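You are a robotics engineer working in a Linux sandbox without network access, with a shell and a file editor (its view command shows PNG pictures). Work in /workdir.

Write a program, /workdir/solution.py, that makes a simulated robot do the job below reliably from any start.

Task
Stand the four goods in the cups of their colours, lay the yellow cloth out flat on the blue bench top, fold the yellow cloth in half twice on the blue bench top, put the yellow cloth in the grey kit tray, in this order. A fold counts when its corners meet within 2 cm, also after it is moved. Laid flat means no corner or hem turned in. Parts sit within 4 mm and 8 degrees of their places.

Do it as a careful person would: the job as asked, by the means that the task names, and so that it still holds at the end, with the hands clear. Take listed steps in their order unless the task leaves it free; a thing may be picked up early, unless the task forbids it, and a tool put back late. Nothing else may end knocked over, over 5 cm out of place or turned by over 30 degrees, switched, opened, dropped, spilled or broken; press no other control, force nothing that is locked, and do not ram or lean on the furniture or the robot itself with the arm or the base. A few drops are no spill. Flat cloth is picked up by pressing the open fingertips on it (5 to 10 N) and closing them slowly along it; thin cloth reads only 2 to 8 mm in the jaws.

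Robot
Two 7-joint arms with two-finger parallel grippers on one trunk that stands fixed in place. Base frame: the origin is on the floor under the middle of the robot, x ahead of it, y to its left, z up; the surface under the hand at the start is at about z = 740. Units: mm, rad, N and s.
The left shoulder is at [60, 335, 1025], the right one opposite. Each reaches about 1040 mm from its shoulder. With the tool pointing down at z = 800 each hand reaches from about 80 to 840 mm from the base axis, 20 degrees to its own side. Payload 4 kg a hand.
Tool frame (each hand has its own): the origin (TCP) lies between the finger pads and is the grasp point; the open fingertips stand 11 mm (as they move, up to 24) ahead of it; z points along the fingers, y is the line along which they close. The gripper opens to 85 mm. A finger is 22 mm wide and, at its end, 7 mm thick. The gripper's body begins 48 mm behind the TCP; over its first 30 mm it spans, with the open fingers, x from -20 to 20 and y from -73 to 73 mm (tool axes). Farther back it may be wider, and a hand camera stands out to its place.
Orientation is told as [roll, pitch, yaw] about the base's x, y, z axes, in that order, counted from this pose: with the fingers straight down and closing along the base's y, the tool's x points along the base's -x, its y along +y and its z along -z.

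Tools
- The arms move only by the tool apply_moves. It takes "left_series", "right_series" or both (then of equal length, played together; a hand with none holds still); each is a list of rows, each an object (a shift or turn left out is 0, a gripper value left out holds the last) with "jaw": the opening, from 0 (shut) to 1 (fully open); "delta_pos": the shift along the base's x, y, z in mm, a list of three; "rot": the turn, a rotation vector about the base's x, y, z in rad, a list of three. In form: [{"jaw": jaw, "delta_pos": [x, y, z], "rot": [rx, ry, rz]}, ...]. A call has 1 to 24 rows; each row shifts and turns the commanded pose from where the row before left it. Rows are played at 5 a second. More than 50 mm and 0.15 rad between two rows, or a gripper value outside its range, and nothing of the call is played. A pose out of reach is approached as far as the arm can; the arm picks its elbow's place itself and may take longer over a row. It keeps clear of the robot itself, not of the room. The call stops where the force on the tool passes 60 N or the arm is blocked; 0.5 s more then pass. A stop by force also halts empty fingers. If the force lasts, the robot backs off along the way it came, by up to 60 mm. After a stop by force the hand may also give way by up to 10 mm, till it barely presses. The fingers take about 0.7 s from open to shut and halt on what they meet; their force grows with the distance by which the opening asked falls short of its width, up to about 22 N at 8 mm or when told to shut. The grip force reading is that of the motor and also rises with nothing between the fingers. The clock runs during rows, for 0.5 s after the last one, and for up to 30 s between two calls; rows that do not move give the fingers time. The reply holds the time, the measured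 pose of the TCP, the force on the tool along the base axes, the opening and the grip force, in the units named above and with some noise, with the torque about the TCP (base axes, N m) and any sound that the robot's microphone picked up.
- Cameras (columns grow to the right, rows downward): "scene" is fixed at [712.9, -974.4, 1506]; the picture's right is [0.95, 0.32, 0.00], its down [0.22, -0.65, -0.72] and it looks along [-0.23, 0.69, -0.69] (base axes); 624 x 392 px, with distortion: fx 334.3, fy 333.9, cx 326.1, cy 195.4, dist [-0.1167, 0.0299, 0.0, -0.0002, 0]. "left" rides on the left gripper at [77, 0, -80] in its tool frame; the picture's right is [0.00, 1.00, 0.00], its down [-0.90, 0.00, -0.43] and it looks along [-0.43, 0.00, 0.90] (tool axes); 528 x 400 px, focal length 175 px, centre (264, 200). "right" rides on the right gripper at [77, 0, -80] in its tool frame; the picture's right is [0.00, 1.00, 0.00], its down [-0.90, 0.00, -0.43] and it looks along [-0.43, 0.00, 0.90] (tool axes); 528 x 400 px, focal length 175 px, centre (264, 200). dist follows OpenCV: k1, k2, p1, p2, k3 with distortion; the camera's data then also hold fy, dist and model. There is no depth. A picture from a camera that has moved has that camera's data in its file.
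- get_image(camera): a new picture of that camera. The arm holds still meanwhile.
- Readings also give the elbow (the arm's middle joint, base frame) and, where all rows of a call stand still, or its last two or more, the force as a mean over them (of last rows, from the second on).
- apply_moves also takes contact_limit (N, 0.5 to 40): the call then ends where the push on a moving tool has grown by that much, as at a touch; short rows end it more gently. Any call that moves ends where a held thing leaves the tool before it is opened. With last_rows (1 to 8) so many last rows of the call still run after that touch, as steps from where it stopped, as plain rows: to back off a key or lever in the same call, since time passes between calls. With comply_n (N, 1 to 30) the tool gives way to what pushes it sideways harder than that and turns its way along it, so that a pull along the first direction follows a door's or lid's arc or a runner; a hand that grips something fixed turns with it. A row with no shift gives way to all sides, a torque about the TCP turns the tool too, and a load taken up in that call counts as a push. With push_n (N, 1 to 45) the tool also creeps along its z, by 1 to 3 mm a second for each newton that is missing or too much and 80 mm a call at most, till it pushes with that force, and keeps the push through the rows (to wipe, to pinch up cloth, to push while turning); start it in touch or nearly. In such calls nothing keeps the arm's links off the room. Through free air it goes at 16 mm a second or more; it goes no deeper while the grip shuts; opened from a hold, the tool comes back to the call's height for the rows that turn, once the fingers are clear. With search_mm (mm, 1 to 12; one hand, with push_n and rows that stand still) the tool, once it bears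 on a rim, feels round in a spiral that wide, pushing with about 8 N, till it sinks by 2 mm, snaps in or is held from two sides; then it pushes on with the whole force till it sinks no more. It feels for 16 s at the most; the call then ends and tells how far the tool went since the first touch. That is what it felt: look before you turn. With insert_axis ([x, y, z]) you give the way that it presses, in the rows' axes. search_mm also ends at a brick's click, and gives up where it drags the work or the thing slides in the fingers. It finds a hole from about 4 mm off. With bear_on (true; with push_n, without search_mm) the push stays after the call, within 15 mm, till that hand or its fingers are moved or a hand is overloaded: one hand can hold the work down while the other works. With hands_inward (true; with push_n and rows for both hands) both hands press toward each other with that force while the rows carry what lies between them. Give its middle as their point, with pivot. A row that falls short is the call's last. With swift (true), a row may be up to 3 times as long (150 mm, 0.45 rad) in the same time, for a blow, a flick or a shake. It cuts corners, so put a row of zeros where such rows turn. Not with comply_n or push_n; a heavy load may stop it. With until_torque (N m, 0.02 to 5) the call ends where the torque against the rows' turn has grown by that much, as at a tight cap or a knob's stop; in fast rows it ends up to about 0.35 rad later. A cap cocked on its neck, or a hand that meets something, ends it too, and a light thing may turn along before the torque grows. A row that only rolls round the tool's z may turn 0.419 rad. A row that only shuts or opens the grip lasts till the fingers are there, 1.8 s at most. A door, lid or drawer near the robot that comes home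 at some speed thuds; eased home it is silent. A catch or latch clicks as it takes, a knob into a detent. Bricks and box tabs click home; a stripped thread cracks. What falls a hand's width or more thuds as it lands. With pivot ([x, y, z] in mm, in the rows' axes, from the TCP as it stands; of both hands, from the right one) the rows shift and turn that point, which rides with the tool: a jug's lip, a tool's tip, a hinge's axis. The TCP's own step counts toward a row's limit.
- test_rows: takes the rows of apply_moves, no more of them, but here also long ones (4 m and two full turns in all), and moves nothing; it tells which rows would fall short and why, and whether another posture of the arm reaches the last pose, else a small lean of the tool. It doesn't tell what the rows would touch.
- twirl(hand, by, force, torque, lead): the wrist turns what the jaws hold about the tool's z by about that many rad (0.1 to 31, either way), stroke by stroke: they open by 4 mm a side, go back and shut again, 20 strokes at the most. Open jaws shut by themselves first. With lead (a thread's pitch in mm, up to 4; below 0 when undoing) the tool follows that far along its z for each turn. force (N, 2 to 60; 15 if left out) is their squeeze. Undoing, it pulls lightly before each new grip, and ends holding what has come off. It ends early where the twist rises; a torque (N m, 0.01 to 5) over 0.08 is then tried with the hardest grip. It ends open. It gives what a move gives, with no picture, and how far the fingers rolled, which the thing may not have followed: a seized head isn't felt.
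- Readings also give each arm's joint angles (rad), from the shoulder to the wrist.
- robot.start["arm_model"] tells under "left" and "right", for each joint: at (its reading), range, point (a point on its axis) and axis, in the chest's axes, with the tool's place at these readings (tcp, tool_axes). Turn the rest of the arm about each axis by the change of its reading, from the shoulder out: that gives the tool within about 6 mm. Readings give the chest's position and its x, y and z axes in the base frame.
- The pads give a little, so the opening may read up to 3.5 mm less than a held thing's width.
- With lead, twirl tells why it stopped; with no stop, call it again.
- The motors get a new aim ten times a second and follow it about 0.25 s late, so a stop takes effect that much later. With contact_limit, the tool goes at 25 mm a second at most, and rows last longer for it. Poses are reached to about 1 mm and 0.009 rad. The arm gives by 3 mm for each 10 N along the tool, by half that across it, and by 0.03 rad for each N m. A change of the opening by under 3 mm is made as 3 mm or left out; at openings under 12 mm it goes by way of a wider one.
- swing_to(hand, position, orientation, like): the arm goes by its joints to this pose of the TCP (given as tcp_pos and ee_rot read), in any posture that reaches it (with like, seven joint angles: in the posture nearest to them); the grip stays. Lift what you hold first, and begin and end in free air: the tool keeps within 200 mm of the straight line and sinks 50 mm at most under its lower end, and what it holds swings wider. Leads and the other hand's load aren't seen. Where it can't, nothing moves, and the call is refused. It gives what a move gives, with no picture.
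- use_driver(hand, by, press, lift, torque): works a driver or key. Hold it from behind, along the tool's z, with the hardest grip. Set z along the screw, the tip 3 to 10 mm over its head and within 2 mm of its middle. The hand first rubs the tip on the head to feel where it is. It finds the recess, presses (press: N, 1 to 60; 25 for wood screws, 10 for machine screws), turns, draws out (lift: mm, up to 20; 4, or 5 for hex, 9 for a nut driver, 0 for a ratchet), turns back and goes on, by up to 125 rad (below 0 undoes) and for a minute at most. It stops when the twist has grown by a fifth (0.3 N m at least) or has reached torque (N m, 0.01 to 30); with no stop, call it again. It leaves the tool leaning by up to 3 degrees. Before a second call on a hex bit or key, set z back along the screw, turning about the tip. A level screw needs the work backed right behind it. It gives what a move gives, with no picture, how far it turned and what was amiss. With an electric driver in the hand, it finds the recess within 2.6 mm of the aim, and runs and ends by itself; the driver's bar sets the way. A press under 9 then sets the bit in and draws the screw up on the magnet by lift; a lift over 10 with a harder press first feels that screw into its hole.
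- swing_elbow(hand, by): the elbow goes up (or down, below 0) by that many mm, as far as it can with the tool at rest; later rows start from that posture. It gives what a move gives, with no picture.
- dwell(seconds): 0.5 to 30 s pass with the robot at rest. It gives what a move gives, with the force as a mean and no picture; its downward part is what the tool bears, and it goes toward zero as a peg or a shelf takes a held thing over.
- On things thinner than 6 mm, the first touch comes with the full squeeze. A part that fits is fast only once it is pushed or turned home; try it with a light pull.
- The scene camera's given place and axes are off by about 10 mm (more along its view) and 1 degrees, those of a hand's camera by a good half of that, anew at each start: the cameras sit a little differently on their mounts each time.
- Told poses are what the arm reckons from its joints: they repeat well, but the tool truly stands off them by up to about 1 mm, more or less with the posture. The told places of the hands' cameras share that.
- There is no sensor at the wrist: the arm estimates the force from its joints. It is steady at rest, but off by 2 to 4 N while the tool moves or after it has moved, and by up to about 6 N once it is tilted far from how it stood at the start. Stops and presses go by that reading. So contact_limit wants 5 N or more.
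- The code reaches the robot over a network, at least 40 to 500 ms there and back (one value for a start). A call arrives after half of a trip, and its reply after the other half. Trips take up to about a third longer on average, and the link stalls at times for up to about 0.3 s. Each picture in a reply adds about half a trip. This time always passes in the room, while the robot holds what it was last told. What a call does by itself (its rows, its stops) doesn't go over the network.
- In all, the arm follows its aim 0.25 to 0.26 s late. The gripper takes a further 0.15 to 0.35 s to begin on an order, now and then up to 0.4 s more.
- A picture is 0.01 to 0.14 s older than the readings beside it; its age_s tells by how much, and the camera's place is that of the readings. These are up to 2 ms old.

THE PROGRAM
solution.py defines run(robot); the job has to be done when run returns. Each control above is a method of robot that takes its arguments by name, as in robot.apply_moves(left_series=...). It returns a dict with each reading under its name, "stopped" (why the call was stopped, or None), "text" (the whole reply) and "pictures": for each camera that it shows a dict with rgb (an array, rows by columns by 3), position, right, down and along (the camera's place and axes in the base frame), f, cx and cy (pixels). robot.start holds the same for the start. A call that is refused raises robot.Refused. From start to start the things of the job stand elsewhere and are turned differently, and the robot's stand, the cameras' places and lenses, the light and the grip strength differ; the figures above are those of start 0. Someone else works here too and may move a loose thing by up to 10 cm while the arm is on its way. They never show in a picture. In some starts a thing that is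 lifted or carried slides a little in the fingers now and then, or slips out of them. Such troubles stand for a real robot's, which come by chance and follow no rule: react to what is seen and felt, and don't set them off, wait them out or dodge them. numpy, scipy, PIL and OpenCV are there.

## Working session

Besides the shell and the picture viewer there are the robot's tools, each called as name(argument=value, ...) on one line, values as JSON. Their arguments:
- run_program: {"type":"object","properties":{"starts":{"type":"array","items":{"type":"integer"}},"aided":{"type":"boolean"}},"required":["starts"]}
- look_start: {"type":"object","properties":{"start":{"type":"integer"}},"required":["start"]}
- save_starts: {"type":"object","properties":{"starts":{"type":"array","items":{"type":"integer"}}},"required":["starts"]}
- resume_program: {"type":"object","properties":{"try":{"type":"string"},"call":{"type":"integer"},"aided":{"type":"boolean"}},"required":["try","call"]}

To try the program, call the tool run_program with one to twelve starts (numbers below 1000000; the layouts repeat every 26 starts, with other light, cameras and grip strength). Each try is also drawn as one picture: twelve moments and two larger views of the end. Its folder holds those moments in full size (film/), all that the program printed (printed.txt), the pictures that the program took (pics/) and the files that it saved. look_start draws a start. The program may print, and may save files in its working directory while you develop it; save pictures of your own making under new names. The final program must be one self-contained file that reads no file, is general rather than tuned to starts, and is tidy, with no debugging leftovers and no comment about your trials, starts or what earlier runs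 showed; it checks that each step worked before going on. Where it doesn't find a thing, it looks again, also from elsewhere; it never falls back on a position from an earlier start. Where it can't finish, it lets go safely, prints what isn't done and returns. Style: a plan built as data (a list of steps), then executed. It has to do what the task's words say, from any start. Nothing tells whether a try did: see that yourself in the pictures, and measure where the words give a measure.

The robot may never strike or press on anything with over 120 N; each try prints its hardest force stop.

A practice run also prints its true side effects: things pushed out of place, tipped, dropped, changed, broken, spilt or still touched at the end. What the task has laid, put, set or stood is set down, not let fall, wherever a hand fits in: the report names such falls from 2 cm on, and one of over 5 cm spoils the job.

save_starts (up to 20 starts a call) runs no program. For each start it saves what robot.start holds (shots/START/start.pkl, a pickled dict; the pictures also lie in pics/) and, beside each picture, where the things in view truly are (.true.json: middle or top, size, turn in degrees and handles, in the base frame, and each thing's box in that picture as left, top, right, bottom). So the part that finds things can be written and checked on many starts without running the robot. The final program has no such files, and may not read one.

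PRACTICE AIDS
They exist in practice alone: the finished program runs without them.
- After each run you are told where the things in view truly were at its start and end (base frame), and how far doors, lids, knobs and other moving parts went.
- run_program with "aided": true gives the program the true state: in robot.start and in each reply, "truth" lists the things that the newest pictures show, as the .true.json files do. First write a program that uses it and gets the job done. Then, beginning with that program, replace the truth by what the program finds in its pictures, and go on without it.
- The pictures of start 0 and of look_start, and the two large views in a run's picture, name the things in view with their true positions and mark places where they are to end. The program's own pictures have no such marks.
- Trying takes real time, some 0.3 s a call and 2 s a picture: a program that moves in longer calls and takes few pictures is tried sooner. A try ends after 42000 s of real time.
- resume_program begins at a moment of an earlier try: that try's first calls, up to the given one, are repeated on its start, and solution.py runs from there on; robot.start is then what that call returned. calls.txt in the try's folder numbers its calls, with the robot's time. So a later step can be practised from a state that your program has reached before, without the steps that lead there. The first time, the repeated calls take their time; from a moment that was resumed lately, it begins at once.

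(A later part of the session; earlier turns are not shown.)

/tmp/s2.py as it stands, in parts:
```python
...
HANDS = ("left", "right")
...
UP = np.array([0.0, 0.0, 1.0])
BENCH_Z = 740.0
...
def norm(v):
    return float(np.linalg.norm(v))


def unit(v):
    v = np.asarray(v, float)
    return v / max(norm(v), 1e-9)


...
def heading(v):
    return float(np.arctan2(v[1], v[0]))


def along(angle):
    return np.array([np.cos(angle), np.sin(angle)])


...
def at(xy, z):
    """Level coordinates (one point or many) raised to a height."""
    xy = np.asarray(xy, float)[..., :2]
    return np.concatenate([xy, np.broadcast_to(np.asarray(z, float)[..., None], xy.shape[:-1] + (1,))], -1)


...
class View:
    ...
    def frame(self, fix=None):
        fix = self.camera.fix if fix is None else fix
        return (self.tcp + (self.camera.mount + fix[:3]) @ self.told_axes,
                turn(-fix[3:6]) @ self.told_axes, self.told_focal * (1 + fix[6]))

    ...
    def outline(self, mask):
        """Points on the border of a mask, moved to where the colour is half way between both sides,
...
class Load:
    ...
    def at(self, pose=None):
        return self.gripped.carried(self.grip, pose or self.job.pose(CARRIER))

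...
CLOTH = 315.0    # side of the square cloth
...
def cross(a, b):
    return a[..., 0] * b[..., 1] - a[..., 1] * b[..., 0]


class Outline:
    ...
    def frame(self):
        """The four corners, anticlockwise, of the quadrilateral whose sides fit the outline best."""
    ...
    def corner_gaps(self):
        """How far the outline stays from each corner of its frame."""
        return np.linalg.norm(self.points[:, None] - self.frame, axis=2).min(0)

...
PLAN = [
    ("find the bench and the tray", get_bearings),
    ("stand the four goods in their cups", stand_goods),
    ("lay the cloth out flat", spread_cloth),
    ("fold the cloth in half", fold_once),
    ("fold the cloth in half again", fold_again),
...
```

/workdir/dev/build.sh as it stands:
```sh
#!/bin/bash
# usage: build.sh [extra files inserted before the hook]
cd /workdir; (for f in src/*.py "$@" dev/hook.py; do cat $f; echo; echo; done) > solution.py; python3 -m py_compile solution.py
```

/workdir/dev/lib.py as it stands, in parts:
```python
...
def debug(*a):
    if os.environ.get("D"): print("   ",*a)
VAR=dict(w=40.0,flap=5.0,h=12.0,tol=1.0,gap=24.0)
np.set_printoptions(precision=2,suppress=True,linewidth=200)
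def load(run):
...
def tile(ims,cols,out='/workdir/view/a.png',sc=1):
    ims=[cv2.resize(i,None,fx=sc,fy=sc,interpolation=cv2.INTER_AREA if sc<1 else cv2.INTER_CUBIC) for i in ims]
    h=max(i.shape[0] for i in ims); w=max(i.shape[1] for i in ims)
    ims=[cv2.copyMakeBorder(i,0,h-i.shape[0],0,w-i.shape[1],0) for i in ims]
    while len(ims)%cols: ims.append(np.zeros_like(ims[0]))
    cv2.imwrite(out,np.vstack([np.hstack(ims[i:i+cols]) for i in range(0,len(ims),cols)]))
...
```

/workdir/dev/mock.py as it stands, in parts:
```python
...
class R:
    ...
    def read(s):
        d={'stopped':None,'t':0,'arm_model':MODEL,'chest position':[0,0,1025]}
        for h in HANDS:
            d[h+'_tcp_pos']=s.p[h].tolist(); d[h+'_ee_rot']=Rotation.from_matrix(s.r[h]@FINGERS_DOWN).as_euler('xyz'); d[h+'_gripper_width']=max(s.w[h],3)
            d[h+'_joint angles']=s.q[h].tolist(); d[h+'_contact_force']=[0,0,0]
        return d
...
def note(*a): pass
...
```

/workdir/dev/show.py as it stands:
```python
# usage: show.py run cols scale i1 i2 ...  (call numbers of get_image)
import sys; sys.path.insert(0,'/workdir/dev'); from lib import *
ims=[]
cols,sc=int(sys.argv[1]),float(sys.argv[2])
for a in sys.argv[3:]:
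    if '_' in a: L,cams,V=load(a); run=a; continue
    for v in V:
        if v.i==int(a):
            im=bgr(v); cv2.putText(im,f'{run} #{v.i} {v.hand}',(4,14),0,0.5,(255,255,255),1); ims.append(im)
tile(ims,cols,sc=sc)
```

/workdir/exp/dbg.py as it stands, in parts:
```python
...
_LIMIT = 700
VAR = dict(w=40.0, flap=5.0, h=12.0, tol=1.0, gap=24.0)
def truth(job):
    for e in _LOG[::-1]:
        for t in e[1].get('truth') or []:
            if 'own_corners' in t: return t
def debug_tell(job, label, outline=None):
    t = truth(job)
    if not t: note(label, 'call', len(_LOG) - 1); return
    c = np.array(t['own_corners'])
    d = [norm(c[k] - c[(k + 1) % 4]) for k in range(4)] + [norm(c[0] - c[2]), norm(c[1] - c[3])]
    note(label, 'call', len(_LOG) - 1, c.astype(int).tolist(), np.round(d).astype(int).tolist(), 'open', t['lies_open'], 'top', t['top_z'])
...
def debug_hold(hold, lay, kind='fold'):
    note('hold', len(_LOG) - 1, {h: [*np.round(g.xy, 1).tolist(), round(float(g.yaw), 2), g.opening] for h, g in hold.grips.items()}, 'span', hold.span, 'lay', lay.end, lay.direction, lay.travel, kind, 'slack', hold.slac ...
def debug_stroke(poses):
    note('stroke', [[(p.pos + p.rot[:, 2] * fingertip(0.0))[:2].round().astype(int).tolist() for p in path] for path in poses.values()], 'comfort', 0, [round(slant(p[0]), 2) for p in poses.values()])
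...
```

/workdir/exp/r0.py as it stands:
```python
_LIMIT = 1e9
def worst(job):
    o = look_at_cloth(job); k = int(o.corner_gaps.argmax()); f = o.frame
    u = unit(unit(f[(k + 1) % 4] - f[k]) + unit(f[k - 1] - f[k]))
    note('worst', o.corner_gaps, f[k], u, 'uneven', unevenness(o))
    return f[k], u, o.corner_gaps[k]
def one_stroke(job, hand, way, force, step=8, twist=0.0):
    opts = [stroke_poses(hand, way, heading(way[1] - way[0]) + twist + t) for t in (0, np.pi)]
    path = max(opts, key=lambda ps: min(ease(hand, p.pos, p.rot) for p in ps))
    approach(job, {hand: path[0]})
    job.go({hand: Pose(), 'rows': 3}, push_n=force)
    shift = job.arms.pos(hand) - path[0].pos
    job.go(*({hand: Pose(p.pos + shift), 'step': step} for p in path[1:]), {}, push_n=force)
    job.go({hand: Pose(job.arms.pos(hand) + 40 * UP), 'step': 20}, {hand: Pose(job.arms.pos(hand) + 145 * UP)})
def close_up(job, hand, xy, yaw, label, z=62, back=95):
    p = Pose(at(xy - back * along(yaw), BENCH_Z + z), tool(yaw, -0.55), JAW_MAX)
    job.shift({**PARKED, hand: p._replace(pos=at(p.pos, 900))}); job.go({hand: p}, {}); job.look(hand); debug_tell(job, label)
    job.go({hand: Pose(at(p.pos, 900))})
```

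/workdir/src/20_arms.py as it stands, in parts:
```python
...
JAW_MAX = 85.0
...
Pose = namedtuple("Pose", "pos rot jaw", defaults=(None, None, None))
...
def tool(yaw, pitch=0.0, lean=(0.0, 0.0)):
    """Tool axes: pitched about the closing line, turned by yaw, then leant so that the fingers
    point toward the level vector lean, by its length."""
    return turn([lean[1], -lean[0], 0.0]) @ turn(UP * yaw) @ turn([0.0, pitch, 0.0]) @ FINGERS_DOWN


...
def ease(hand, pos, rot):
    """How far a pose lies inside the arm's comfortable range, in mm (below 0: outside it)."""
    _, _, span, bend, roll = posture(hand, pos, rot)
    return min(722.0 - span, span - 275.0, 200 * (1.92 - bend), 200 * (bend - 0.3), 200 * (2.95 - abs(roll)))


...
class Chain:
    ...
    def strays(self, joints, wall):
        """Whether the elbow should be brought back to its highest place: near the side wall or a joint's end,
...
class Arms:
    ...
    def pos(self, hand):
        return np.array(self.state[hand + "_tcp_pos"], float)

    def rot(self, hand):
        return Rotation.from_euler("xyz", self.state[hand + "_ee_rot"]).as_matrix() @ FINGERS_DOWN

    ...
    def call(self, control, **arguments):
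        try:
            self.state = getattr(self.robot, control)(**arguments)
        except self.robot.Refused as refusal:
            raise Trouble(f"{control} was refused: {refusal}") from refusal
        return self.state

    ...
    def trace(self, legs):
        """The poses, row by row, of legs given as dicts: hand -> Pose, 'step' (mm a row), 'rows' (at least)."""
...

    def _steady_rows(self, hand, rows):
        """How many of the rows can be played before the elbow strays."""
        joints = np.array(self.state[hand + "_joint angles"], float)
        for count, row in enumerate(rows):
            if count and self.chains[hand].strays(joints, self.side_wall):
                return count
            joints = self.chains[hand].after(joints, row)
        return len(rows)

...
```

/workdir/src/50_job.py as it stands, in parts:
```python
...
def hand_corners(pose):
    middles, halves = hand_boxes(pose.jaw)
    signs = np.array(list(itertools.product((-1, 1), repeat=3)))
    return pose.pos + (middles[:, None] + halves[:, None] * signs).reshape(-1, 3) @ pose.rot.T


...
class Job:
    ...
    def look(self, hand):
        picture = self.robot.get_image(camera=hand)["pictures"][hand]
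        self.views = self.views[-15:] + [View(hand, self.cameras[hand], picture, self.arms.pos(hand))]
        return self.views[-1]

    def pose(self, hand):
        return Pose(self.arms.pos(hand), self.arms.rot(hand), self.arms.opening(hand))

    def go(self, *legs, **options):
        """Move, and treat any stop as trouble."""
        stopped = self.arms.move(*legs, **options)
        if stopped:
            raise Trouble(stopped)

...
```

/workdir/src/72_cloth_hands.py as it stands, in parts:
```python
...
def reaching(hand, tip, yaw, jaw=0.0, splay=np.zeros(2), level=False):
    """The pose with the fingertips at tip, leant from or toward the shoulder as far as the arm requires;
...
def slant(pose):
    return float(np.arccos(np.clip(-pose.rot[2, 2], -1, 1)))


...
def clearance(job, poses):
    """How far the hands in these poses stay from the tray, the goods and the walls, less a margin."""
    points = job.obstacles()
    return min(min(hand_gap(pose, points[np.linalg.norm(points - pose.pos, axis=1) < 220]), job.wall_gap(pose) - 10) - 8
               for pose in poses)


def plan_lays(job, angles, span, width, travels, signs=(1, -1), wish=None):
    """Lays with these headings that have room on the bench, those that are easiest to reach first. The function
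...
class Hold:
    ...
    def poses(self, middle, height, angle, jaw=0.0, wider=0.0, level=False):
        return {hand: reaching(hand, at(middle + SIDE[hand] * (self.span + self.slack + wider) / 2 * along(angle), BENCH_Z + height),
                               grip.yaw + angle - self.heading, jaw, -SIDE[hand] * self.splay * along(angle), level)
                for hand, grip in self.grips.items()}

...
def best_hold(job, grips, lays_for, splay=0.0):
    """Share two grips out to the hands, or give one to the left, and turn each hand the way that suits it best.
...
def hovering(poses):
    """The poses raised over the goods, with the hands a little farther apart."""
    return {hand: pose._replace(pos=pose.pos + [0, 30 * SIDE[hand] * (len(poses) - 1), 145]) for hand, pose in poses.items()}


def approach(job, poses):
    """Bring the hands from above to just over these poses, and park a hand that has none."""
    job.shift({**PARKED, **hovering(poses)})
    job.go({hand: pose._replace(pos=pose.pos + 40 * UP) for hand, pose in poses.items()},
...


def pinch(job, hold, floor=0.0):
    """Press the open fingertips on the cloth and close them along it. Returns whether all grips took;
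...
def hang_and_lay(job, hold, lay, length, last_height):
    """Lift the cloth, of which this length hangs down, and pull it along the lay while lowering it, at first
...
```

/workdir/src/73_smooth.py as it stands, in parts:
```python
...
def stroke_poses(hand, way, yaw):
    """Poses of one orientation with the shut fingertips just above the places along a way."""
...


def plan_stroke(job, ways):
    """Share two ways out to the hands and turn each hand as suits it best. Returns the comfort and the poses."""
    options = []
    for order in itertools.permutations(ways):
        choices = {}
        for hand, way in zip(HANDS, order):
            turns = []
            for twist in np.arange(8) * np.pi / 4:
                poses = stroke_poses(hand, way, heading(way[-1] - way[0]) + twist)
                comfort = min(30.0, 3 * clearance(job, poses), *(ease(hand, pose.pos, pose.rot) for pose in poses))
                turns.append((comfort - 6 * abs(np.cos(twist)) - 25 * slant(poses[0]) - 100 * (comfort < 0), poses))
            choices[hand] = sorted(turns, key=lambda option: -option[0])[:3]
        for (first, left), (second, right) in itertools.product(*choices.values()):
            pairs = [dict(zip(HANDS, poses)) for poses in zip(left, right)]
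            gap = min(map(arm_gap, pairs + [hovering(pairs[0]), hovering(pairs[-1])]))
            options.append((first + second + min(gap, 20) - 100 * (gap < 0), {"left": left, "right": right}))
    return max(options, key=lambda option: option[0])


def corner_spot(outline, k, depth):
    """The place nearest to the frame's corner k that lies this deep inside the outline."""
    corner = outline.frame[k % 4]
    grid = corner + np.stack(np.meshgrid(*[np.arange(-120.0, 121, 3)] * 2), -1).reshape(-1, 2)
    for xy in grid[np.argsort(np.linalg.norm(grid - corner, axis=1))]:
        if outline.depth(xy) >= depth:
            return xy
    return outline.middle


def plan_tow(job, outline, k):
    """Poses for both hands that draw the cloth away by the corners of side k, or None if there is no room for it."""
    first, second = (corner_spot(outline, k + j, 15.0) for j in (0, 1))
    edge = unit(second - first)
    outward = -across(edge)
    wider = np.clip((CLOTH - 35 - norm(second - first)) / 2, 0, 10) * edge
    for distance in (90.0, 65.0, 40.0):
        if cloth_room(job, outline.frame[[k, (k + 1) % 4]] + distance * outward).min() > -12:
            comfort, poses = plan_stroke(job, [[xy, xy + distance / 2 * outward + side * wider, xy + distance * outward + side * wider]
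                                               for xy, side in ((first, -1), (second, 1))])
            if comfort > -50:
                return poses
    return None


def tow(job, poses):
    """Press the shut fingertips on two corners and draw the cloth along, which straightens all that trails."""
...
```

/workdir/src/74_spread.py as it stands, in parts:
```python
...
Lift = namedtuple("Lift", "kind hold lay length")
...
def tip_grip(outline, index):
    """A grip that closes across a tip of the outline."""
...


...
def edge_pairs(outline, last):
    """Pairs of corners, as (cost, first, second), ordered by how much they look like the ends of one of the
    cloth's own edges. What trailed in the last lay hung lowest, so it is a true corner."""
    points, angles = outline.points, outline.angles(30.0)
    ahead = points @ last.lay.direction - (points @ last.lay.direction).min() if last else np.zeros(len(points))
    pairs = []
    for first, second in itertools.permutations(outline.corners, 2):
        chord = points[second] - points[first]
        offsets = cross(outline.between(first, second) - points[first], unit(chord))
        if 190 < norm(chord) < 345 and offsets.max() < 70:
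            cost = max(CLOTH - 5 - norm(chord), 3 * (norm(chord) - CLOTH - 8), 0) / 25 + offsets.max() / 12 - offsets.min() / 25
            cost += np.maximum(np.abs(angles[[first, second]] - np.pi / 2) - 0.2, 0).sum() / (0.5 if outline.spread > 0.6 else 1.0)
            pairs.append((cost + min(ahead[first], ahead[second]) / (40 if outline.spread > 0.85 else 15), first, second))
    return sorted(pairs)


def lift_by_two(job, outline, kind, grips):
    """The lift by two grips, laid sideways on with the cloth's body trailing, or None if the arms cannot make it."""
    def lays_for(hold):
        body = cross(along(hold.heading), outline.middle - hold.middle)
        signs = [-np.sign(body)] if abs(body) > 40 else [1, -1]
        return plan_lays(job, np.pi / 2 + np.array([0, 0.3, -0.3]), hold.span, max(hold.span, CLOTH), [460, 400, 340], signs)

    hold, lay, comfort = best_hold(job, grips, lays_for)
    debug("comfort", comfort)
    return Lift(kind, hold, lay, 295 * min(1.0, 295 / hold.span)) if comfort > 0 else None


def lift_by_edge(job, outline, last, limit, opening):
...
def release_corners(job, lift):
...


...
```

View /workdir/view/a.png

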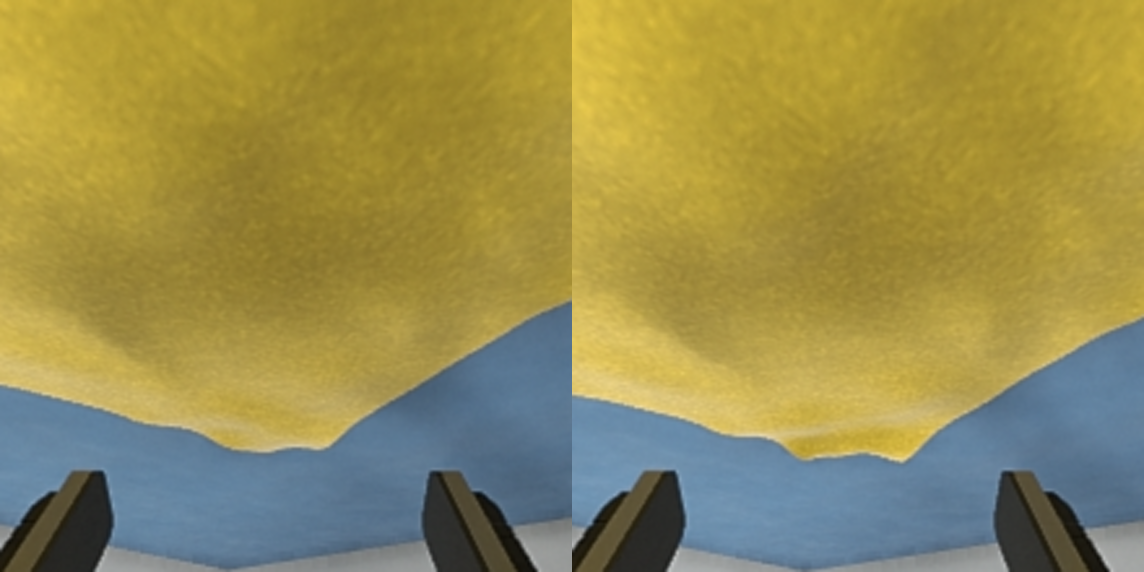

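```bash
cd /workdir && python dev/mkstate.py 021_start51 && cat > exp/r2.py <<'E'
def experiment(job):
    job.cloth_place = np.array([430., 110.])
    F, u, g = worst(job)
    o = job.cloth
    far = int(np.linalg.norm(o.points - F, axis=1).argmax())
    grip = tip_grip(o, far); grip = grip._replace(xy=grip.xy + 25 * along(grip.yaw))
    hold, lay, _ = best_hold(job, [grip], lambda _: plan_lays(job, [0.0], 0.0, 220, [490], [1]))
    if not pinch(job, hold): return
    xy = np.array([520., 120.])
    def L(z, d=(0, 0), yaw=0.0): return {'left': reaching('left', at(xy + d, BENCH_Z + z), hold.grips['left'].yaw + yaw)}
    job.go(hold.poses(hold.middle, 60, hold.heading), L(250), L(450), {'rows': 5})
    eye = Pose(at(xy + [-20, -95], BENCH_Z + 70), tool(np.pi / 2 - 0.2, -0.9), JAW_MAX)
    note('eye ease', ease('right', eye.pos, eye.rot), hand_corners(eye)[:, 2].min())
    job.go({'right': Pose(at(eye.pos + [0, -60, 0], 930), eye.rot)}, {'right': eye}, {'rows': 3})
    def see(label): job.look('right'); debug_tell(job, label)
    see('hang')
    job.go(L(450, yaw=-1.5), {'rows': 6}); see('turned')
    job.go({'right': Pose(eye.pos + [0, -80, 60])})
    for k in range(2):
        job.arms.call('apply_moves', left_series=[{'delta_pos': [0, 0, z]} for z in (100, -100, 100, -100, 100, -100, 0)], swift=True)
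    job.go({'right': eye}, {'rows': 10}); see('shaken')
    job.go(L(450, yaw=0.0), {'rows': 6}); see('turned')
PLAN[:] = [('exp', experiment)]
E
dev/build.sh exp/dbg.py exp/state.py exp/r0.py exp/r2.py
```

```text
(no output)
```

resume_program(try="021_start51", call=172, aided=true)

```text
start 51: the program ran to its end; ended at 478 s after 6 calls; force stops 0; side effects: none; picture: runs/023_start51/film.png
truly, at the start (base frame, mm): teal spray bottle middle [426.0, -55.0, 794.0], turned -140.0 degrees; orange keyboard brush middle [329.0, -99.0, 779.0], turned 132.0 degrees; red air blower middle [557.0, -50.0, 796.0], turned -161.0 degrees; purple swab tube middle [594.0, -117.0, 786.0], turned -71.0 degrees; yellow cloth middle [474.0, 126.0, 760.0], its own corners [[427.0, 109.0, 741.0], [503.0, 40.0, 741.0], [518.0, 88.0, 787.0], [533.0, 276.0, 743.0]], 26% lying open; blue bench top top [505.0, -5.0, 740.0], turned -90.0 degrees; grey kit tray top [379.0, -295.0, 744.0], turned -90.0 degrees; grey kit tray middle [415.0, -295.0, 755.0], turned -90.0 degrees
truly, at the end (base frame, mm): teal spray bottle middle [521.0, -216.0, 798.0], turned -163.0 degrees; orange keyboard brush middle [522.0, -267.0, 783.0], turned 99.0 degrees; red air blower middle [520.0, -318.0, 800.0], turned 176.0 degrees; purple swab tube middle [521.0, -377.0, 790.0], turned -133.0 degrees; yellow cloth middle [434.0, 112.0, 742.0], its own corners [[631.0, 19.0, 741.0], [518.0, 298.0, 741.0], [231.0, 198.0, 741.0], [341.0, -82.0, 741.0]], 97% lying open; blue bench top top [505.0, -5.0, 740.0], turned -90.0 degrees; grey kit tray top [379.0, -295.0, 744.0], turned -90.0 degrees; grey kit tray middle [415.0, -295.0, 755.0], turned -90.0 degrees; red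 scrap tray middle [485.0, -770.0, 754.0], turned -90.0 degrees
```

```bash
cd /workdir && cut -c1-200 runs/023_start51/dbg.txt | tail -12; grep -n "^16[0-9] \|^17[0-3] \|stroke" runs/021_start51/dbg.txt | sed -n '1,30p' | cut -c1-170 | tail -18
```

```text
1 t462.7 mv5  l[395, 111, 1080] w85.3 F[-1, 2, 0] e265 r[460, -451, 949] w85.3 F[-1, 0, 0] e-420 
2 get_image {'camera': 'left'}
## seen call 2 [[637, 28, 741], [525, 307, 741], [234, 218, 741], [340, -76, 741]] [301, 304, 313, 315, 446, 425] open 1.00 top 747.00
    flat? 1.00 [311.19 315.17 317.6  315.79] [ 2.54  2.21  6.22 12.38] 8.71
## worst [ 2.54  2.21  6.22 12.38] [532.57 323.48] [-0.43 -0.9 ] uneven 1.24
3 t467.9 mv16  l[364, -29, 912] w48.3 F[1, 4, 0] e183 r[460, -451, 951] w85.3 F[-1, 0, 0] e-418 
4 t470.1 mv6  l[363, -27, 766] w48.3 F[0, 2, 1] e123 
5 t474.5 mv7 {'push_n': 7.0} l[364, -28, 765] w0.0 F[-1, 2, 7] e123 
    pinched [0.0] [741]
6 t477.6 mv7  l[363, -27, 833] w49.7 F[0, 0, -1] e156 
## Done: exp.
wall 30 cpu 1
275:166 get_image {'camera': 'left'}
278:## stroke [[[314, 229], [283, 218], [253, 207]], [[408, -36], [377, -47], [347, -58]]] comfort 0 [0.2, 0.0]
279:167 t448.1 mv16  l[319, 256, 914] w0.0 F[0, 4, 1] e254 r[408, -67, 914] w0.0 F[-1, 0, 1] e-305 
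280:168 t450.3 mv6  l[317, 227, 771] w0.0 F[0, 1, 0] e171 r[408, -36, 769] w0.0 F[-1, 0, 0] e-235 
281:169 t451.9 mv3 {'push_n': 4.5} l[317, 226, 767] w0.0 F[0, 1, 0] e171 r[409, -36, 766] w0.0 F[-1, 0, 4] e-232 
282:170 t454.2 mv6 {'push_n': 4.5} l[256, 205, 766] w0.0 F[1, 4, 0] e158 r[349, -57, 766] w0.0 F[2, 0, 4] e-227 
283:171 t456.3 mv5  l[256, 236, 913] w0.0 F[0, 3, -1] e276 r[345, -89, 912] w0.0 F[-1, 0, -1] e-316 
284:172 t460.7 mv16  l[399, 119, 1080] w85.3 F[-2, 3, -1] e265 r[380, -419, 1020] w85.3 F[-1, 0, 0] e-364 
285:173 get_image {'camera': 'left'}
306:## stroke [[[350, 145], [318, 136], [288, 126]], [[437, -117], [407, -129], [376, -139]]] comfort 0 [0.08, 0.0]
316:## stroke [[[575, 209], [563, 253], [551, 296]], [[305, 135], [293, 178], [281, 222]]] comfort 0 [0.0, 0.0]
326:## stroke [[[620, 19], [628, -13], [636, -44]], [[346, -53], [354, -85], [362, -116]]] comfort 0 [0.0, 0.0]
336:## stroke [[[567, 230], [598, 238], [630, 246]], [[634, -44], [665, -36], [697, -28]]] comfort 0 [0.0, 0.0]
364:## stroke [[[352, 153], [320, 144], [289, 134]], [[439, -110], [408, -121], [377, -132]]] comfort 0 [0.08, 0.0]
374:## stroke [[[565, 215], [553, 258], [540, 301]], [[296, 136], [283, 179], [271, 223]]] comfort 0 [0.0, 0.0]
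384:## stroke [[[624, 30], [640, -12], [653, -55]], [[362, -51], [373, -95], [386, -138]]] comfort 0 [0.0, 0.0]
394:## stroke [[[568, 217], [587, 223], [606, 228]], [[651, -52], [670, -47], [689, -41]]] comfort 0 [0.0, 0.0]
422:## stroke [[[560, 229], [591, 240], [622, 249]], [[635, -36], [667, -29], [699, -20]]] comfort 0 [0.0, 0.0]
```

```bash
cd /workdir && python - <<'E'
s=open('exp/r2.py').read()
s=s.replace("""    hold, lay, _ = best_hold(job, [grip], lambda _: plan_lays(job, [0.0], 0.0, 220, [490], [1]))
    if not pinch(job, hold): return
""","""    for w in (64.0, 80.0):
        hold, lay, _ = best_hold(job, [grip._replace(opening=w)], lambda _: plan_lays(job, [0.0], 0.0, 220, [490], [1]))
        if pinch(job, hold): break
""")
open('exp/r2.py','w').write(s)
E
dev/build.sh exp/dbg.py exp/state.py exp/r0.py exp/r2.py
```

```text
(no output)
```

resume_program(try="021_start51", call=172, aided=true)

```text
start 51: the program ran to its end; ended at 529 s after 35 calls; force stops 0; side effects: ck cloth is still touched; picture: runs/024_start51/film.png
truly, at the start (base frame, mm): teal spray bottle middle [426.0, -55.0, 794.0], turned -140.0 degrees; orange keyboard brush middle [329.0, -99.0, 779.0], turned 132.0 degrees; red air blower middle [557.0, -50.0, 796.0], turned -161.0 degrees; purple swab tube middle [594.0, -117.0, 786.0], turned -71.0 degrees; yellow cloth middle [474.0, 126.0, 760.0], its own corners [[427.0, 109.0, 741.0], [503.0, 40.0, 741.0], [518.0, 88.0, 787.0], [533.0, 276.0, 743.0]], 26% lying open; blue bench top top [505.0, -5.0, 740.0], turned -90.0 degrees; grey kit tray top [379.0, -295.0, 744.0], turned -90.0 degrees; grey kit tray middle [415.0, -295.0, 755.0], turned -90.0 degrees
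truly, at the end (base frame, mm): teal spray bottle middle [521.0, -216.0, 798.0], turned -163.0 degrees; orange keyboard brush middle [522.0, -267.0, 783.0], turned 99.0 degrees; red air blower middle [520.0, -318.0, 800.0], turned 176.0 degrees; purple swab tube middle [521.0, -377.0, 790.0], turned -133.0 degrees; yellow cloth middle [527.0, 136.0, 1038.0], its own corners [[505.0, 117.0, 957.0], [543.0, 173.0, 858.0], [529.0, 129.0, 955.0], [525.0, 88.0, 1196.0]], 16% lying open; blue bench top top [505.0, -5.0, 740.0], turned -90.0 degrees; grey kit tray top [379.0, -295.0, 744.0], turned -90.0 degrees; grey kit tray middle [415.0, -295.0, 755.0], turned -90.0 degrees
```

```bash
cd /workdir && R=$(ls runs | tail -1); cut -c1-200 runs/$R/dbg.txt | tail -n +6; python dev/show.py 2 1.2 $R $(grep "get_image.*right" runs/$R/dbg.txt | cut -d' ' -f1)
```

```text
## worst [ 2.54  2.21  6.22 12.38] [532.57 323.48] [-0.43 -0.9 ] uneven 1.24
3 t467.9 mv16  l[364, -28, 908] w64.5 F[1, 4, 0] e182 r[460, -451, 951] w85.3 F[0, 0, 0] e-418 
4 t470.1 mv6  l[364, -27, 763] w64.5 F[1, 2, 1] e122 
5 t474.9 mv8 {'push_n': 7.0} l[364, -28, 766] w2.4 F[0, 4, 7] e124 
    pinched [2.4] [741]
6 t479.6 mv18  l[517, 122, 1211] w2.4 F[0, 3, -2] e272 
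## eye ease 97.44 763.94
7 t484.4 mv19  r[499, -14, 891] w85.3 F[-3, 0, 2] e-386 
8 t486.3 swing_elbow {'hand': 'right', 'by': 200.0} r[500, -15, 891] w85.3 F[-2, 0, 2] e-331  right hand out of reach, approached as far as the arm can: row 1
9 t488.3 mv5  r[500, 25, 810] w85.3 F[-2, -1, 2] e-303 
10 get_image {'camera': 'right'}
## hang call 10 [[521, 122, 958], [535, 180, 859], [535, 141, 955], [522, 87, 1193]] [116, 104, 244, 238, 24, 347] open 0.16 top 1209.00
11 t492.5 mv11  l[517, 121, 1214] w2.4 F[-1, 2, -1] e290 
12 t493.9 swing_elbow {'hand': 'left', 'by': 200.0} l[517, 121, 1214] w2.4 F[-2, 2, -2] e290  left hand out of reach, approached as far as the arm can: row 1
13 t495.2 mv1  l[517, 121, 1214] w2.4 F[-2, 1, -2] e290 
14 t496.4 swing_elbow {'hand': 'left', 'by': 200.0} l[517, 121, 1214] w2.4 F[-2, 2, -2] e290  left hand out of reach, approached as far as the arm can: row 1
15 t497.6 mv1  l[517, 121, 1214] w2.4 F[-2, 2, -2] e290 
16 t499.0 swing_elbow {'hand': 'left', 'by': 200.0} l[517, 121, 1214] w2.4 F[-2, 1, -2] e290  left hand out of reach, approached as far as the arm can: row 1
17 t500.2 mv1  l[517, 121, 1214] w2.4 F[-2, 2, -2] e290 
18 t501.4 swing_elbow {'hand': 'left', 'by': 200.0} l[517, 121, 1214] w2.4 F[-2, 2, -2] e290  left hand out of reach, approached as far as the arm can: row 1
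19 t502.7 mv1  l[517, 121, 1214] w2.4 F[-2, 1, -2] e290 
20 t504.0 swing_elbow {'hand': 'left', 'by': 200.0} l[517, 121, 1214] w2.4 F[-2, 2, -2] e290  left hand out of reach, approached as far as the arm can: row 1
21 t505.2 mv1  l[517, 121, 1214] w2.4 F[-2, 2, -2] e290 
22 t506.5 swing_elbow {'hand': 'left', 'by': 200.0} l[517, 121, 1214] w2.4 F[-2, 2, -2] e290  left hand out of reach, approached as far as the arm can: row 1
23 t507.8 mv1  l[517, 121, 1214] w2.4 F[-2, 2, -2] e290 
24 get_image {'camera': 'right'}
## turned call 24 [[516, 130, 958], [572, 104, 860], [531, 115, 957], [486, 112, 1195]] [116, 106, 242, 240, 21, 346] open 0.16 top 1210.00
25 t510.9 mv3  r[500, -54, 870] w85.3 F[-3, 0, 2] e-354 
26 t513.0 mv7 {'swift': True} l[516, 122, 1263] w2.4 F[0, 2, -2] e263  left hand out of reach, approached as far as the arm can: row 1 (row 1: joint 6, 7 at its end (1 is at the shoulder); short by 51
27 t514.1 mv7 {'swift': True} l[516, 122, 1265] w2.4 F[0, 1, -2] e264  left hand out of reach, approached as far as the arm can: row 1 (row 1: joint 6, 7 at its end (1 is at the shoulder); short by 98
28 t517.8 mv13  r[500, 25, 810] w85.3 F[-3, 0, 2] e-305 
29 get_image {'camera': 'right'}
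## shaken call 29 [[516, 130, 1009], [571, 105, 911], [531, 115, 1007], [485, 112, 1245]] [115, 104, 242, 239, 21, 345] open 0.16 top 1261.00
30 t519.8 mv1  l[516, 122, 1262] w2.4 F[-1, 2, 0] e264 
31 t521.1 swing_elbow {'hand': 'left', 'by': 200.0} l[516, 122, 1261] w2.4 F[0, 2, 0] e265  left hand out of reach, approached as far as the arm can: row 1
32 t522.3 mv1  l[516, 122, 1256] w2.4 F[0, 2, 1] e265 
33 t523.7 swing_elbow {'hand': 'left', 'by': 200.0} l[516, 122, 1256] w2.4 F[0, 1, 0] e265  left hand out of reach, approached as far as the arm can: row 1
34 t527.7 mv15  l[517, 122, 1214] w2.4 F[-1, 2, -1] e264 
35 get_image {'camera': 'right'}
## turned call 35 [[504, 119, 957], [546, 172, 858], [527, 130, 955], [525, 88, 1196]] [120, 107, 245, 242, 26, 349] open 0.16 top 1212.00
## Done: exp.
wall 332 cpu 1
```

View /workdir/view/a.png

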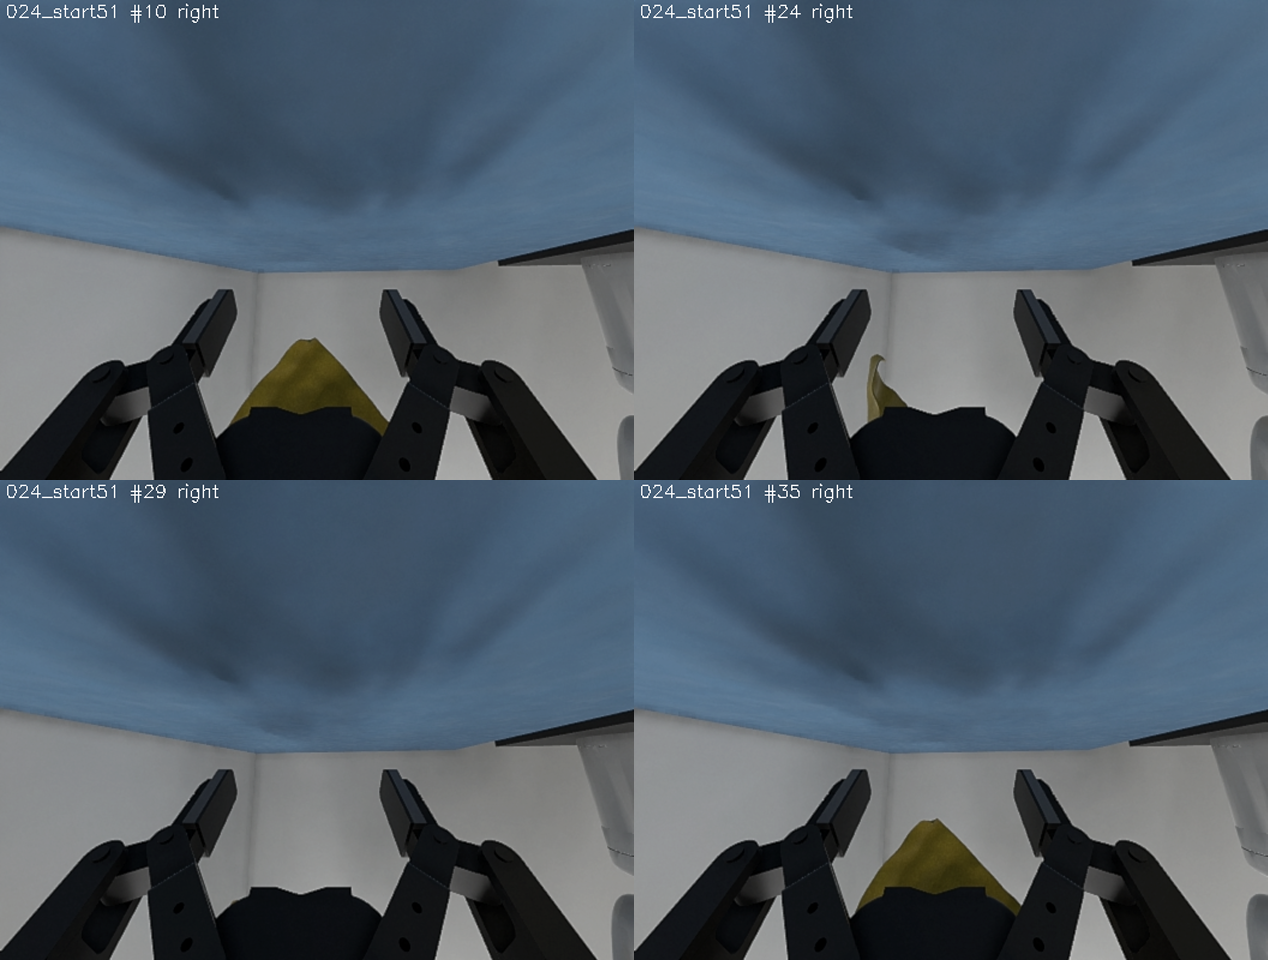

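```bash
cd /workdir && python - <<'E'
import sys; sys.path.insert(0,'/workdir/dev'); from lib import *
L=pickle.load(open('runs/024_start51/log.pkl','rb'))
ims=[]
for i,(x,y) in ((10,(258,305)),(24,(206,318)),(35,(250,305))):
    im=np.clip(L[i][1]['pictures']['right']['rgb'][y-35:y+35,x-35:x+35,::-1][::-1,::-1]*1.7,0,255).astype('uint8'); ims.append(cv2.resize(im,None,fx=5.5,fy=5.5,interpolation=cv2.INTER_CUBIC))
tile(ims,3)
for i in (6,11,13): print(L[i][1]['left_joint angles'])
print(L[0][1].keys()); 
E
```

```text
[0.374, 0.428, -0.108, 0.787, 0.051, 1.817, 1.576]
[0.258, 0.442, -0.354, 0.777, 0.166, 1.822, 3.005]
[0.257, 0.442, -0.356, 0.777, 0.164, 1.822, 3.012]
dict_keys(['stopped', 'text', 't', 'left_tcp_pos', 'left_ee_rot', 'left_contact_force', 'left_torque', 'left_gripper_width', 'left_gripper_force', 'left_joint angles', 'left_elbow', 'right_tcp_pos', 'right_ee_rot', 'right_contact_force', 'right_torque', 'right_gripper_width', 'right_gripper_force', 'right_joint angles', 'right_elbow', "left joints allow a turn about the tool's z of", "right joints allow a turn about the tool's z of", 'chest position', 'chest axes', 'stops so far', 'truth', 'pictures', 'arm_model'])
```

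View /workdir/view/a.png

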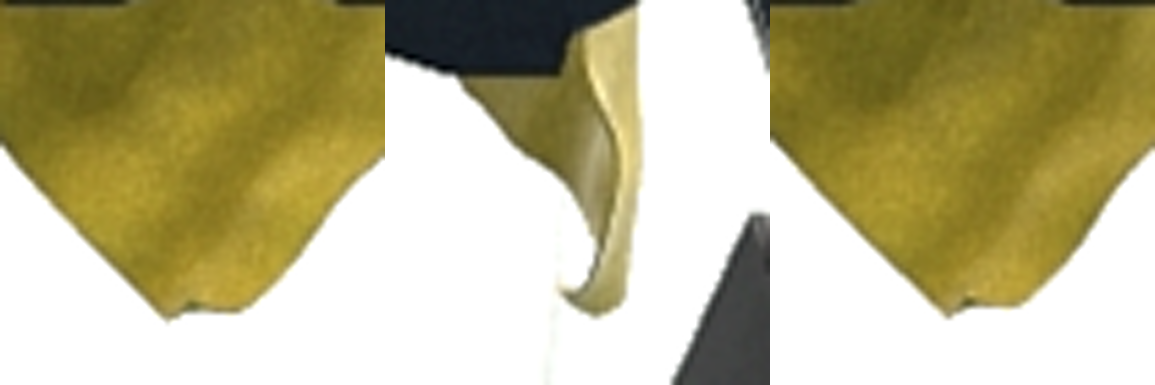

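```bash
cd /workdir
python - <<'E'
import re
p='src/20_arms.py'; s=open(p).read()
a=s.index("    def _steady_rows(self"); 
s=s[:a]+'''    def _steady_rows(self, hand, rows, least):
        """How many of the rows, and at least so many, can be played before the elbow strays."""
        joints = np.array(self.state[hand + "_joint angles"], float)
        for count, row in enumerate(rows):
            if count >= least and self.chains[hand].strays(joints, self.side_wall):
                return count
            joints = self.chains[hand].after(joints, row)
        return len(rows)

    def move(self, *legs, **options):
        """Play the legs, and raise the elbows on the way where they stray. Returns why the robot stopped
        or fell short, or None."""
        series = {}
        for hand, poses in self.trace(legs).items():
            rows = series[hand] = []
            for before, after in zip(poses, poses[1:]):
                rows.append({"delta_pos": (after.pos - before.pos).tolist(),
                             "rot": Rotation.from_matrix(after.rot @ before.rot.T).as_rotvec().tolist()})
                if after.jaw is not None:
                    rows[-1]["jaw"] = float(np.clip(after.jaw / JAW_MAX, 0.0, 1.0))
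        least = dict.fromkeys(series, 24 if options else 1)
        while total := len(next(iter(series.values()))):
            size = int(np.ceil(total / np.ceil(total / 24)))
            steady = {hand: self._steady_rows(hand, rows[:size], least[hand]) for hand, rows in series.items()}
            count = min(steady.values())
            reply = self.call("apply_moves", **{hand + "_series": rows[:count] for hand, rows in series.items()}, **options)
            short = [key for key in reply if "out of reach" in key]
            if reply["stopped"] or short:
                return reply["stopped"] or short[0]
            for hand in series:
                if steady[hand] < min(size, count + 3):
                    if self.call("swing_elbow", hand=hand, by=200.0)["stopped"]:
                        return self.state["stopped"]
                    least[hand] = 2 if norm(np.subtract(self.state[hand + "_elbow"], reply[hand + "_elbow"])) > 10 else 8
                series[hand] = series[hand][count:]
        return None
'''
open(p,'w').write(s)

p='src/73_smooth.py'; s=open(p).read()
a=s.index("def plan_stroke"); b=s.index("def corner_spot")
s=s[:a]+'''def stroke_options(job, hand, way):
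    """The hand's poses along a way at its three best yaws, as (comfort, poses)."""
    options = []
    for twist in np.arange(8) * np.pi / 4:
        poses = stroke_poses(hand, way, heading(way[-1] - way[0]) + twist)
        comfort = min(30.0, 3 * clearance(job, poses), *(ease(hand, pose.pos, pose.rot) for pose in poses))
        options.append((comfort - 6 * abs(np.cos(twist)) - 25 * slant(poses[0]) - 100 * (comfort < 0), poses))
    return sorted(options, key=lambda option: -option[0])[:3]


def plan_strokes(job, ways):
    """Share two ways out to the hands and turn each hand as suits it best. Returns the comfort and the poses."""
    options = []
    for order in itertools.permutations(ways):
        choices = [stroke_options(job, hand, way) for hand, way in zip(HANDS, order)]
        for (first, left), (second, right) in itertools.product(*choices):
            pairs = [dict(zip(HANDS, poses)) for poses in zip(left, right)]
            gap = min(map(arm_gap, pairs + [hovering(pairs[0]), hovering(pairs[-1])]))
            options.append((first + second + min(gap, 20) - 100 * (gap < 0), {"left": left, "right": right}))
    return max(options, key=lambda option: option[0])


def brush(job, k):
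    """Sweep a fingertip outward just above the cloth's corner k, which turns a flap on top of it out,
    and press that flat."""
    arms, corner, gap = job.arms, job.cloth.frame[k], job.cloth.corner_gaps[k]
    way = [corner + depth * unit(job.cloth.middle - corner) for depth in (2 * gap + 28, 12, 7)]
    comfort, hand, poses = max(((comfort - 20 * arm_cost, hand, poses) for arm_cost, hand in enumerate(HANDS)
                                for comfort, poses in stroke_options(job, hand, way)), key=lambda option: option[0])
    if comfort < -50:
        return
    debug_stroke({hand: poses})
    approach(job, {hand: poses[0]})
    job.go({hand: Pose(), "rows": 3}, push_n=3.0)
    shift = arms.pos(hand) - poses[0].pos + VAR["lift"] * UP
    job.go({hand: Pose(poses[0].pos + shift)}, {hand: Pose(poses[1].pos + shift), "step": 8})
    job.go({hand: Pose(poses[2].pos + shift), "rows": 4}, push_n=5.0)
    job.go({hand: Pose(arms.pos(hand) + 40 * UP), "step": 20}, hovering({hand: poses[2]}))


'''+s[b:]
s=s.replace("comfort, poses = plan_stroke(job, [[xy","comfort, poses = plan_strokes(job, [[xy")
open(p,'w').write(s)

p='src/74_spread.py'; s=open(p).read()
s=s.replace('''def lift_by_two(job, outline, kind, grips):
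    """The lift by two grips, laid sideways on with the cloth's body trailing, or None if the arms cannot make it."""
    def lays_for(hold):
        body = cross(along(hold.heading), outline.middle - hold.middle)
        signs = [-np.sign(body)] if abs(body) > 40 else [1, -1]
        return plan_lays(job, np.pi / 2 + np.array([0, 0.3, -0.3]), hold.span, max(hold.span, CLOTH), [460, 400, 340], signs)

    hold, lay, comfort = best_hold(job, grips, lays_for)
    debug("comfort", comfort)
    return Lift(kind, hold, lay, 295 * min(1.0, 295 / hold.span)) if comfort > 0 else None
''','''def lift_by_two(job, outline, kind, grips):
    """The lift by two grips, or None if the arms cannot make it. Cloth that is nearly open is turned over, so that
    corners which are turned under come to lie on top."""
    def lays_for(hold):
        body = cross(along(hold.heading), outline.middle - hold.middle)
        signs = [np.sign(body) * np.sign(outline.spread - 0.85)] if abs(body) > 40 else [1, -1]
        return plan_lays(job, np.pi / 2 + np.array([0, 0.3, -0.3]), hold.span, max(hold.span, CLOTH), [460, 400, 340], signs)

    hold, lay, comfort = best_hold(job, grips, lays_for)
    debug("comfort", comfort)
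    return Lift(kind, hold, lay, 295 * min(1.0, 295 / hold.span)) if comfort > 0 and hold.span > 165 else None
''')
s=s.replace("(40 if outline.spread > 0.85 else 15)","(200 if outline.spread > 0.85 else 15)")
open(p,'w').write(s)
E
sed -i 's/tol=1.0, gap=24.0)/tol=1.0, gap=24.0, lift=3.0)/' exp/dbg.py; sed -i 's/tol=1.0,gap=24.0)/tol=1.0,gap=24.0,lift=3.0)/' dev/lib.py
cat > exp/r3.py <<'E'
def debug_look(job, hold, label): pass
def experiment(job):
    job.cloth_place = np.array([430., 110.])
    worst(job)
    for w in (44., 50., 56.):
        lift = lift_by_edge(job, job.cloth, None, 9.0, w); debug_hold(lift.hold, lift.lay, lift.kind)
        if pinch(job, lift.hold): break
        worst(job)
    hang_and_lay(job, lift.hold, lift.lay, lift.length, 12.0); release_corners(job, lift)
    job.cloth_place = lift.lay.end - 150 * lift.lay.direction
    worst(job)
    c = np.array(truth(job)['own_corners'][1][:2]); k = int(np.linalg.norm(job.cloth.frame - c, axis=1).argmin())
    brush(job, k); worst(job)
    k = int(np.argmax(cross(-lift.lay.direction, np.roll(job.cloth.frame, -1, 0) - job.cloth.frame)))
    tow(job, plan_tow(job, job.cloth, k)); worst(job)
PLAN[:] = [('exp', experiment)]
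E
dev/build.sh exp/dbg.py exp/state.py exp/r0.py exp/r3.py
```

```text
(no output)
```

resume_program(try="021_start51", call=172, aided=true)

```text
start 51: the program ran to its end; ended at 544 s after 32 calls; force stops 0; side effects: none; picture: runs/025_start51/film.png
truly, at the start (base frame, mm): teal spray bottle middle [426.0, -55.0, 794.0], turned -140.0 degrees; orange keyboard brush middle [329.0, -99.0, 779.0], turned 132.0 degrees; red air blower middle [557.0, -50.0, 796.0], turned -161.0 degrees; purple swab tube middle [594.0, -117.0, 786.0], turned -71.0 degrees; yellow cloth middle [474.0, 126.0, 760.0], its own corners [[427.0, 109.0, 741.0], [503.0, 40.0, 741.0], [518.0, 88.0, 787.0], [533.0, 276.0, 743.0]], 26% lying open; blue bench top top [505.0, -5.0, 740.0], turned -90.0 degrees; grey kit tray top [379.0, -295.0, 744.0], turned -90.0 degrees; grey kit tray middle [415.0, -295.0, 755.0], turned -90.0 degrees
truly, at the end (base frame, mm): teal spray bottle middle [521.0, -216.0, 798.0], turned -163.0 degrees; orange keyboard brush middle [522.0, -267.0, 783.0], turned 99.0 degrees; red air blower middle [520.0, -318.0, 800.0], turned 176.0 degrees; purple swab tube middle [521.0, -377.0, 790.0], turned -133.0 degrees; yellow cloth middle [496.0, 30.0, 742.0], its own corners [[347.0, -125.0, 751.0], [344.0, 183.0, 750.0], [583.0, 176.0, 744.0], [585.0, -118.0, 751.0]], 86% lying open; blue bench top top [505.0, -5.0, 740.0], turned -90.0 degrees; grey kit tray top [379.0, -295.0, 744.0], turned -90.0 degrees; grey kit tray middle [415.0, -295.0, 755.0], turned -90.0 degrees; red scrap tray middle [485.0, -770.0, 754.0], turned -90.0 degrees
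```

```bash
cd /workdir && R=$(ls runs | tail -1); grep -E "^##|pinched|Error|swing|push_n|line" runs/$R/dbg.txt | cut -c1-190; python dev/seq.py 4 0.72 $R
```

```text
## state of 021_start51 [0]
## seen call 2 [[637, 28, 741], [525, 307, 741], [234, 218, 741], [340, -76, 741]] [301, 304, 313, 315, 446, 425] open 1.00 top 747.00
## worst [ 2.54  2.21  6.22 12.38] [532.57 323.48] [-0.43 -0.9 ] uneven 1.24
## hold 2 {'left': [256.7, 193.6, 0.35, 44.0], 'right': [342.4, -44.3, 0.35, 44.0]} span 208.85 lay [685.  40.] [ 1. -0.] 340 edge slack 0.15
4 t471.1 swing_elbow {'hand': 'right', 'by': 200.0} r[365, -146, 919] w44.3 F[0, 0, -1] e-306  right hand out of reach, approached as far as the arm can: row 1
7 t478.4 mv7 {'push_n': 7.0} l[267, 175, 768] w2.7 F[-1, 6, 8] e242 r[336, -22, 766] w2.4 F[-1, 0, 8] e-182 
    pinched [2.7, 2.4] [744, 741]
13 t497.8 swing_elbow {'hand': 'left', 'by': 200.0} l[576, 93, 1005] w84.8 F[-2, 2, 0] e187  left hand out of reach, approached as far as the arm can: row 1
15 t502.0 swing_elbow {'hand': 'left', 'by': 200.0} l[518, 51, 1064] w84.8 F[-1, 2, 0] e178  left hand out of reach, approached as far as the arm can: row 1
## seen call 17 [[435, -123, 753], [442, 176, 751], [673, 177, 744], [670, -120, 751]] [299, 231, 297, 235, 383, 374] open 0.87 top 763.00
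## worst [ 5.71 24.26  3.59 11.1 ] [ 705.99 -128.  ] [-0.71  0.71] uneven 2.98
## stroke [[[463, 150], [438, 179], [435, 183]]] comfort 0 [0.0]
20 t513.1 mv3 {'push_n': 3.0} l[463, 150, 767] w0.0 F[-2, 2, 1] e236 
22 t517.1 mv4 {'push_n': 5.0} l[435, 182, 765] w0.0 F[2, 2, 2] e254 
## seen call 25 [[435, -123, 752], [433, 184, 751], [673, 177, 744], [670, -120, 751]] [307, 240, 297, 235, 383, 385] open 0.87 top 763.00
## worst [ 4.53  5.36 25.    3.38] [ 706.4  -128.45] [-0.71  0.7 ] uneven 2.97
## stroke [[[448, 170], [403, 170], [358, 169]], [[450, -114], [405, -114], [360, -114]]] comfort 0 [0.04, 0.0]
28 t533.3 mv3 {'push_n': 4.5} l[449, 169, 766] w0.0 F[0, 2, 6] e225 r[450, -113, 766] w0.0 F[-1, -1, 6] e-126 
29 t536.0 mv8 {'push_n': 4.5} l[360, 168, 766] w0.0 F[2, 3, 5] e217 r[362, -114, 766] w0.0 F[2, 0, 6] e-129 
## seen call 32 [[347, -125, 751], [344, 183, 750], [583, 176, 744], [585, -118, 751]] [308, 239, 294, 238, 383, 386] open 0.86 top 763.00
## worst [ 3.22  4.49 25.63  3.87] [ 621.3  -126.24] [-0.72  0.7 ] uneven 2.91
## Done: exp.
```

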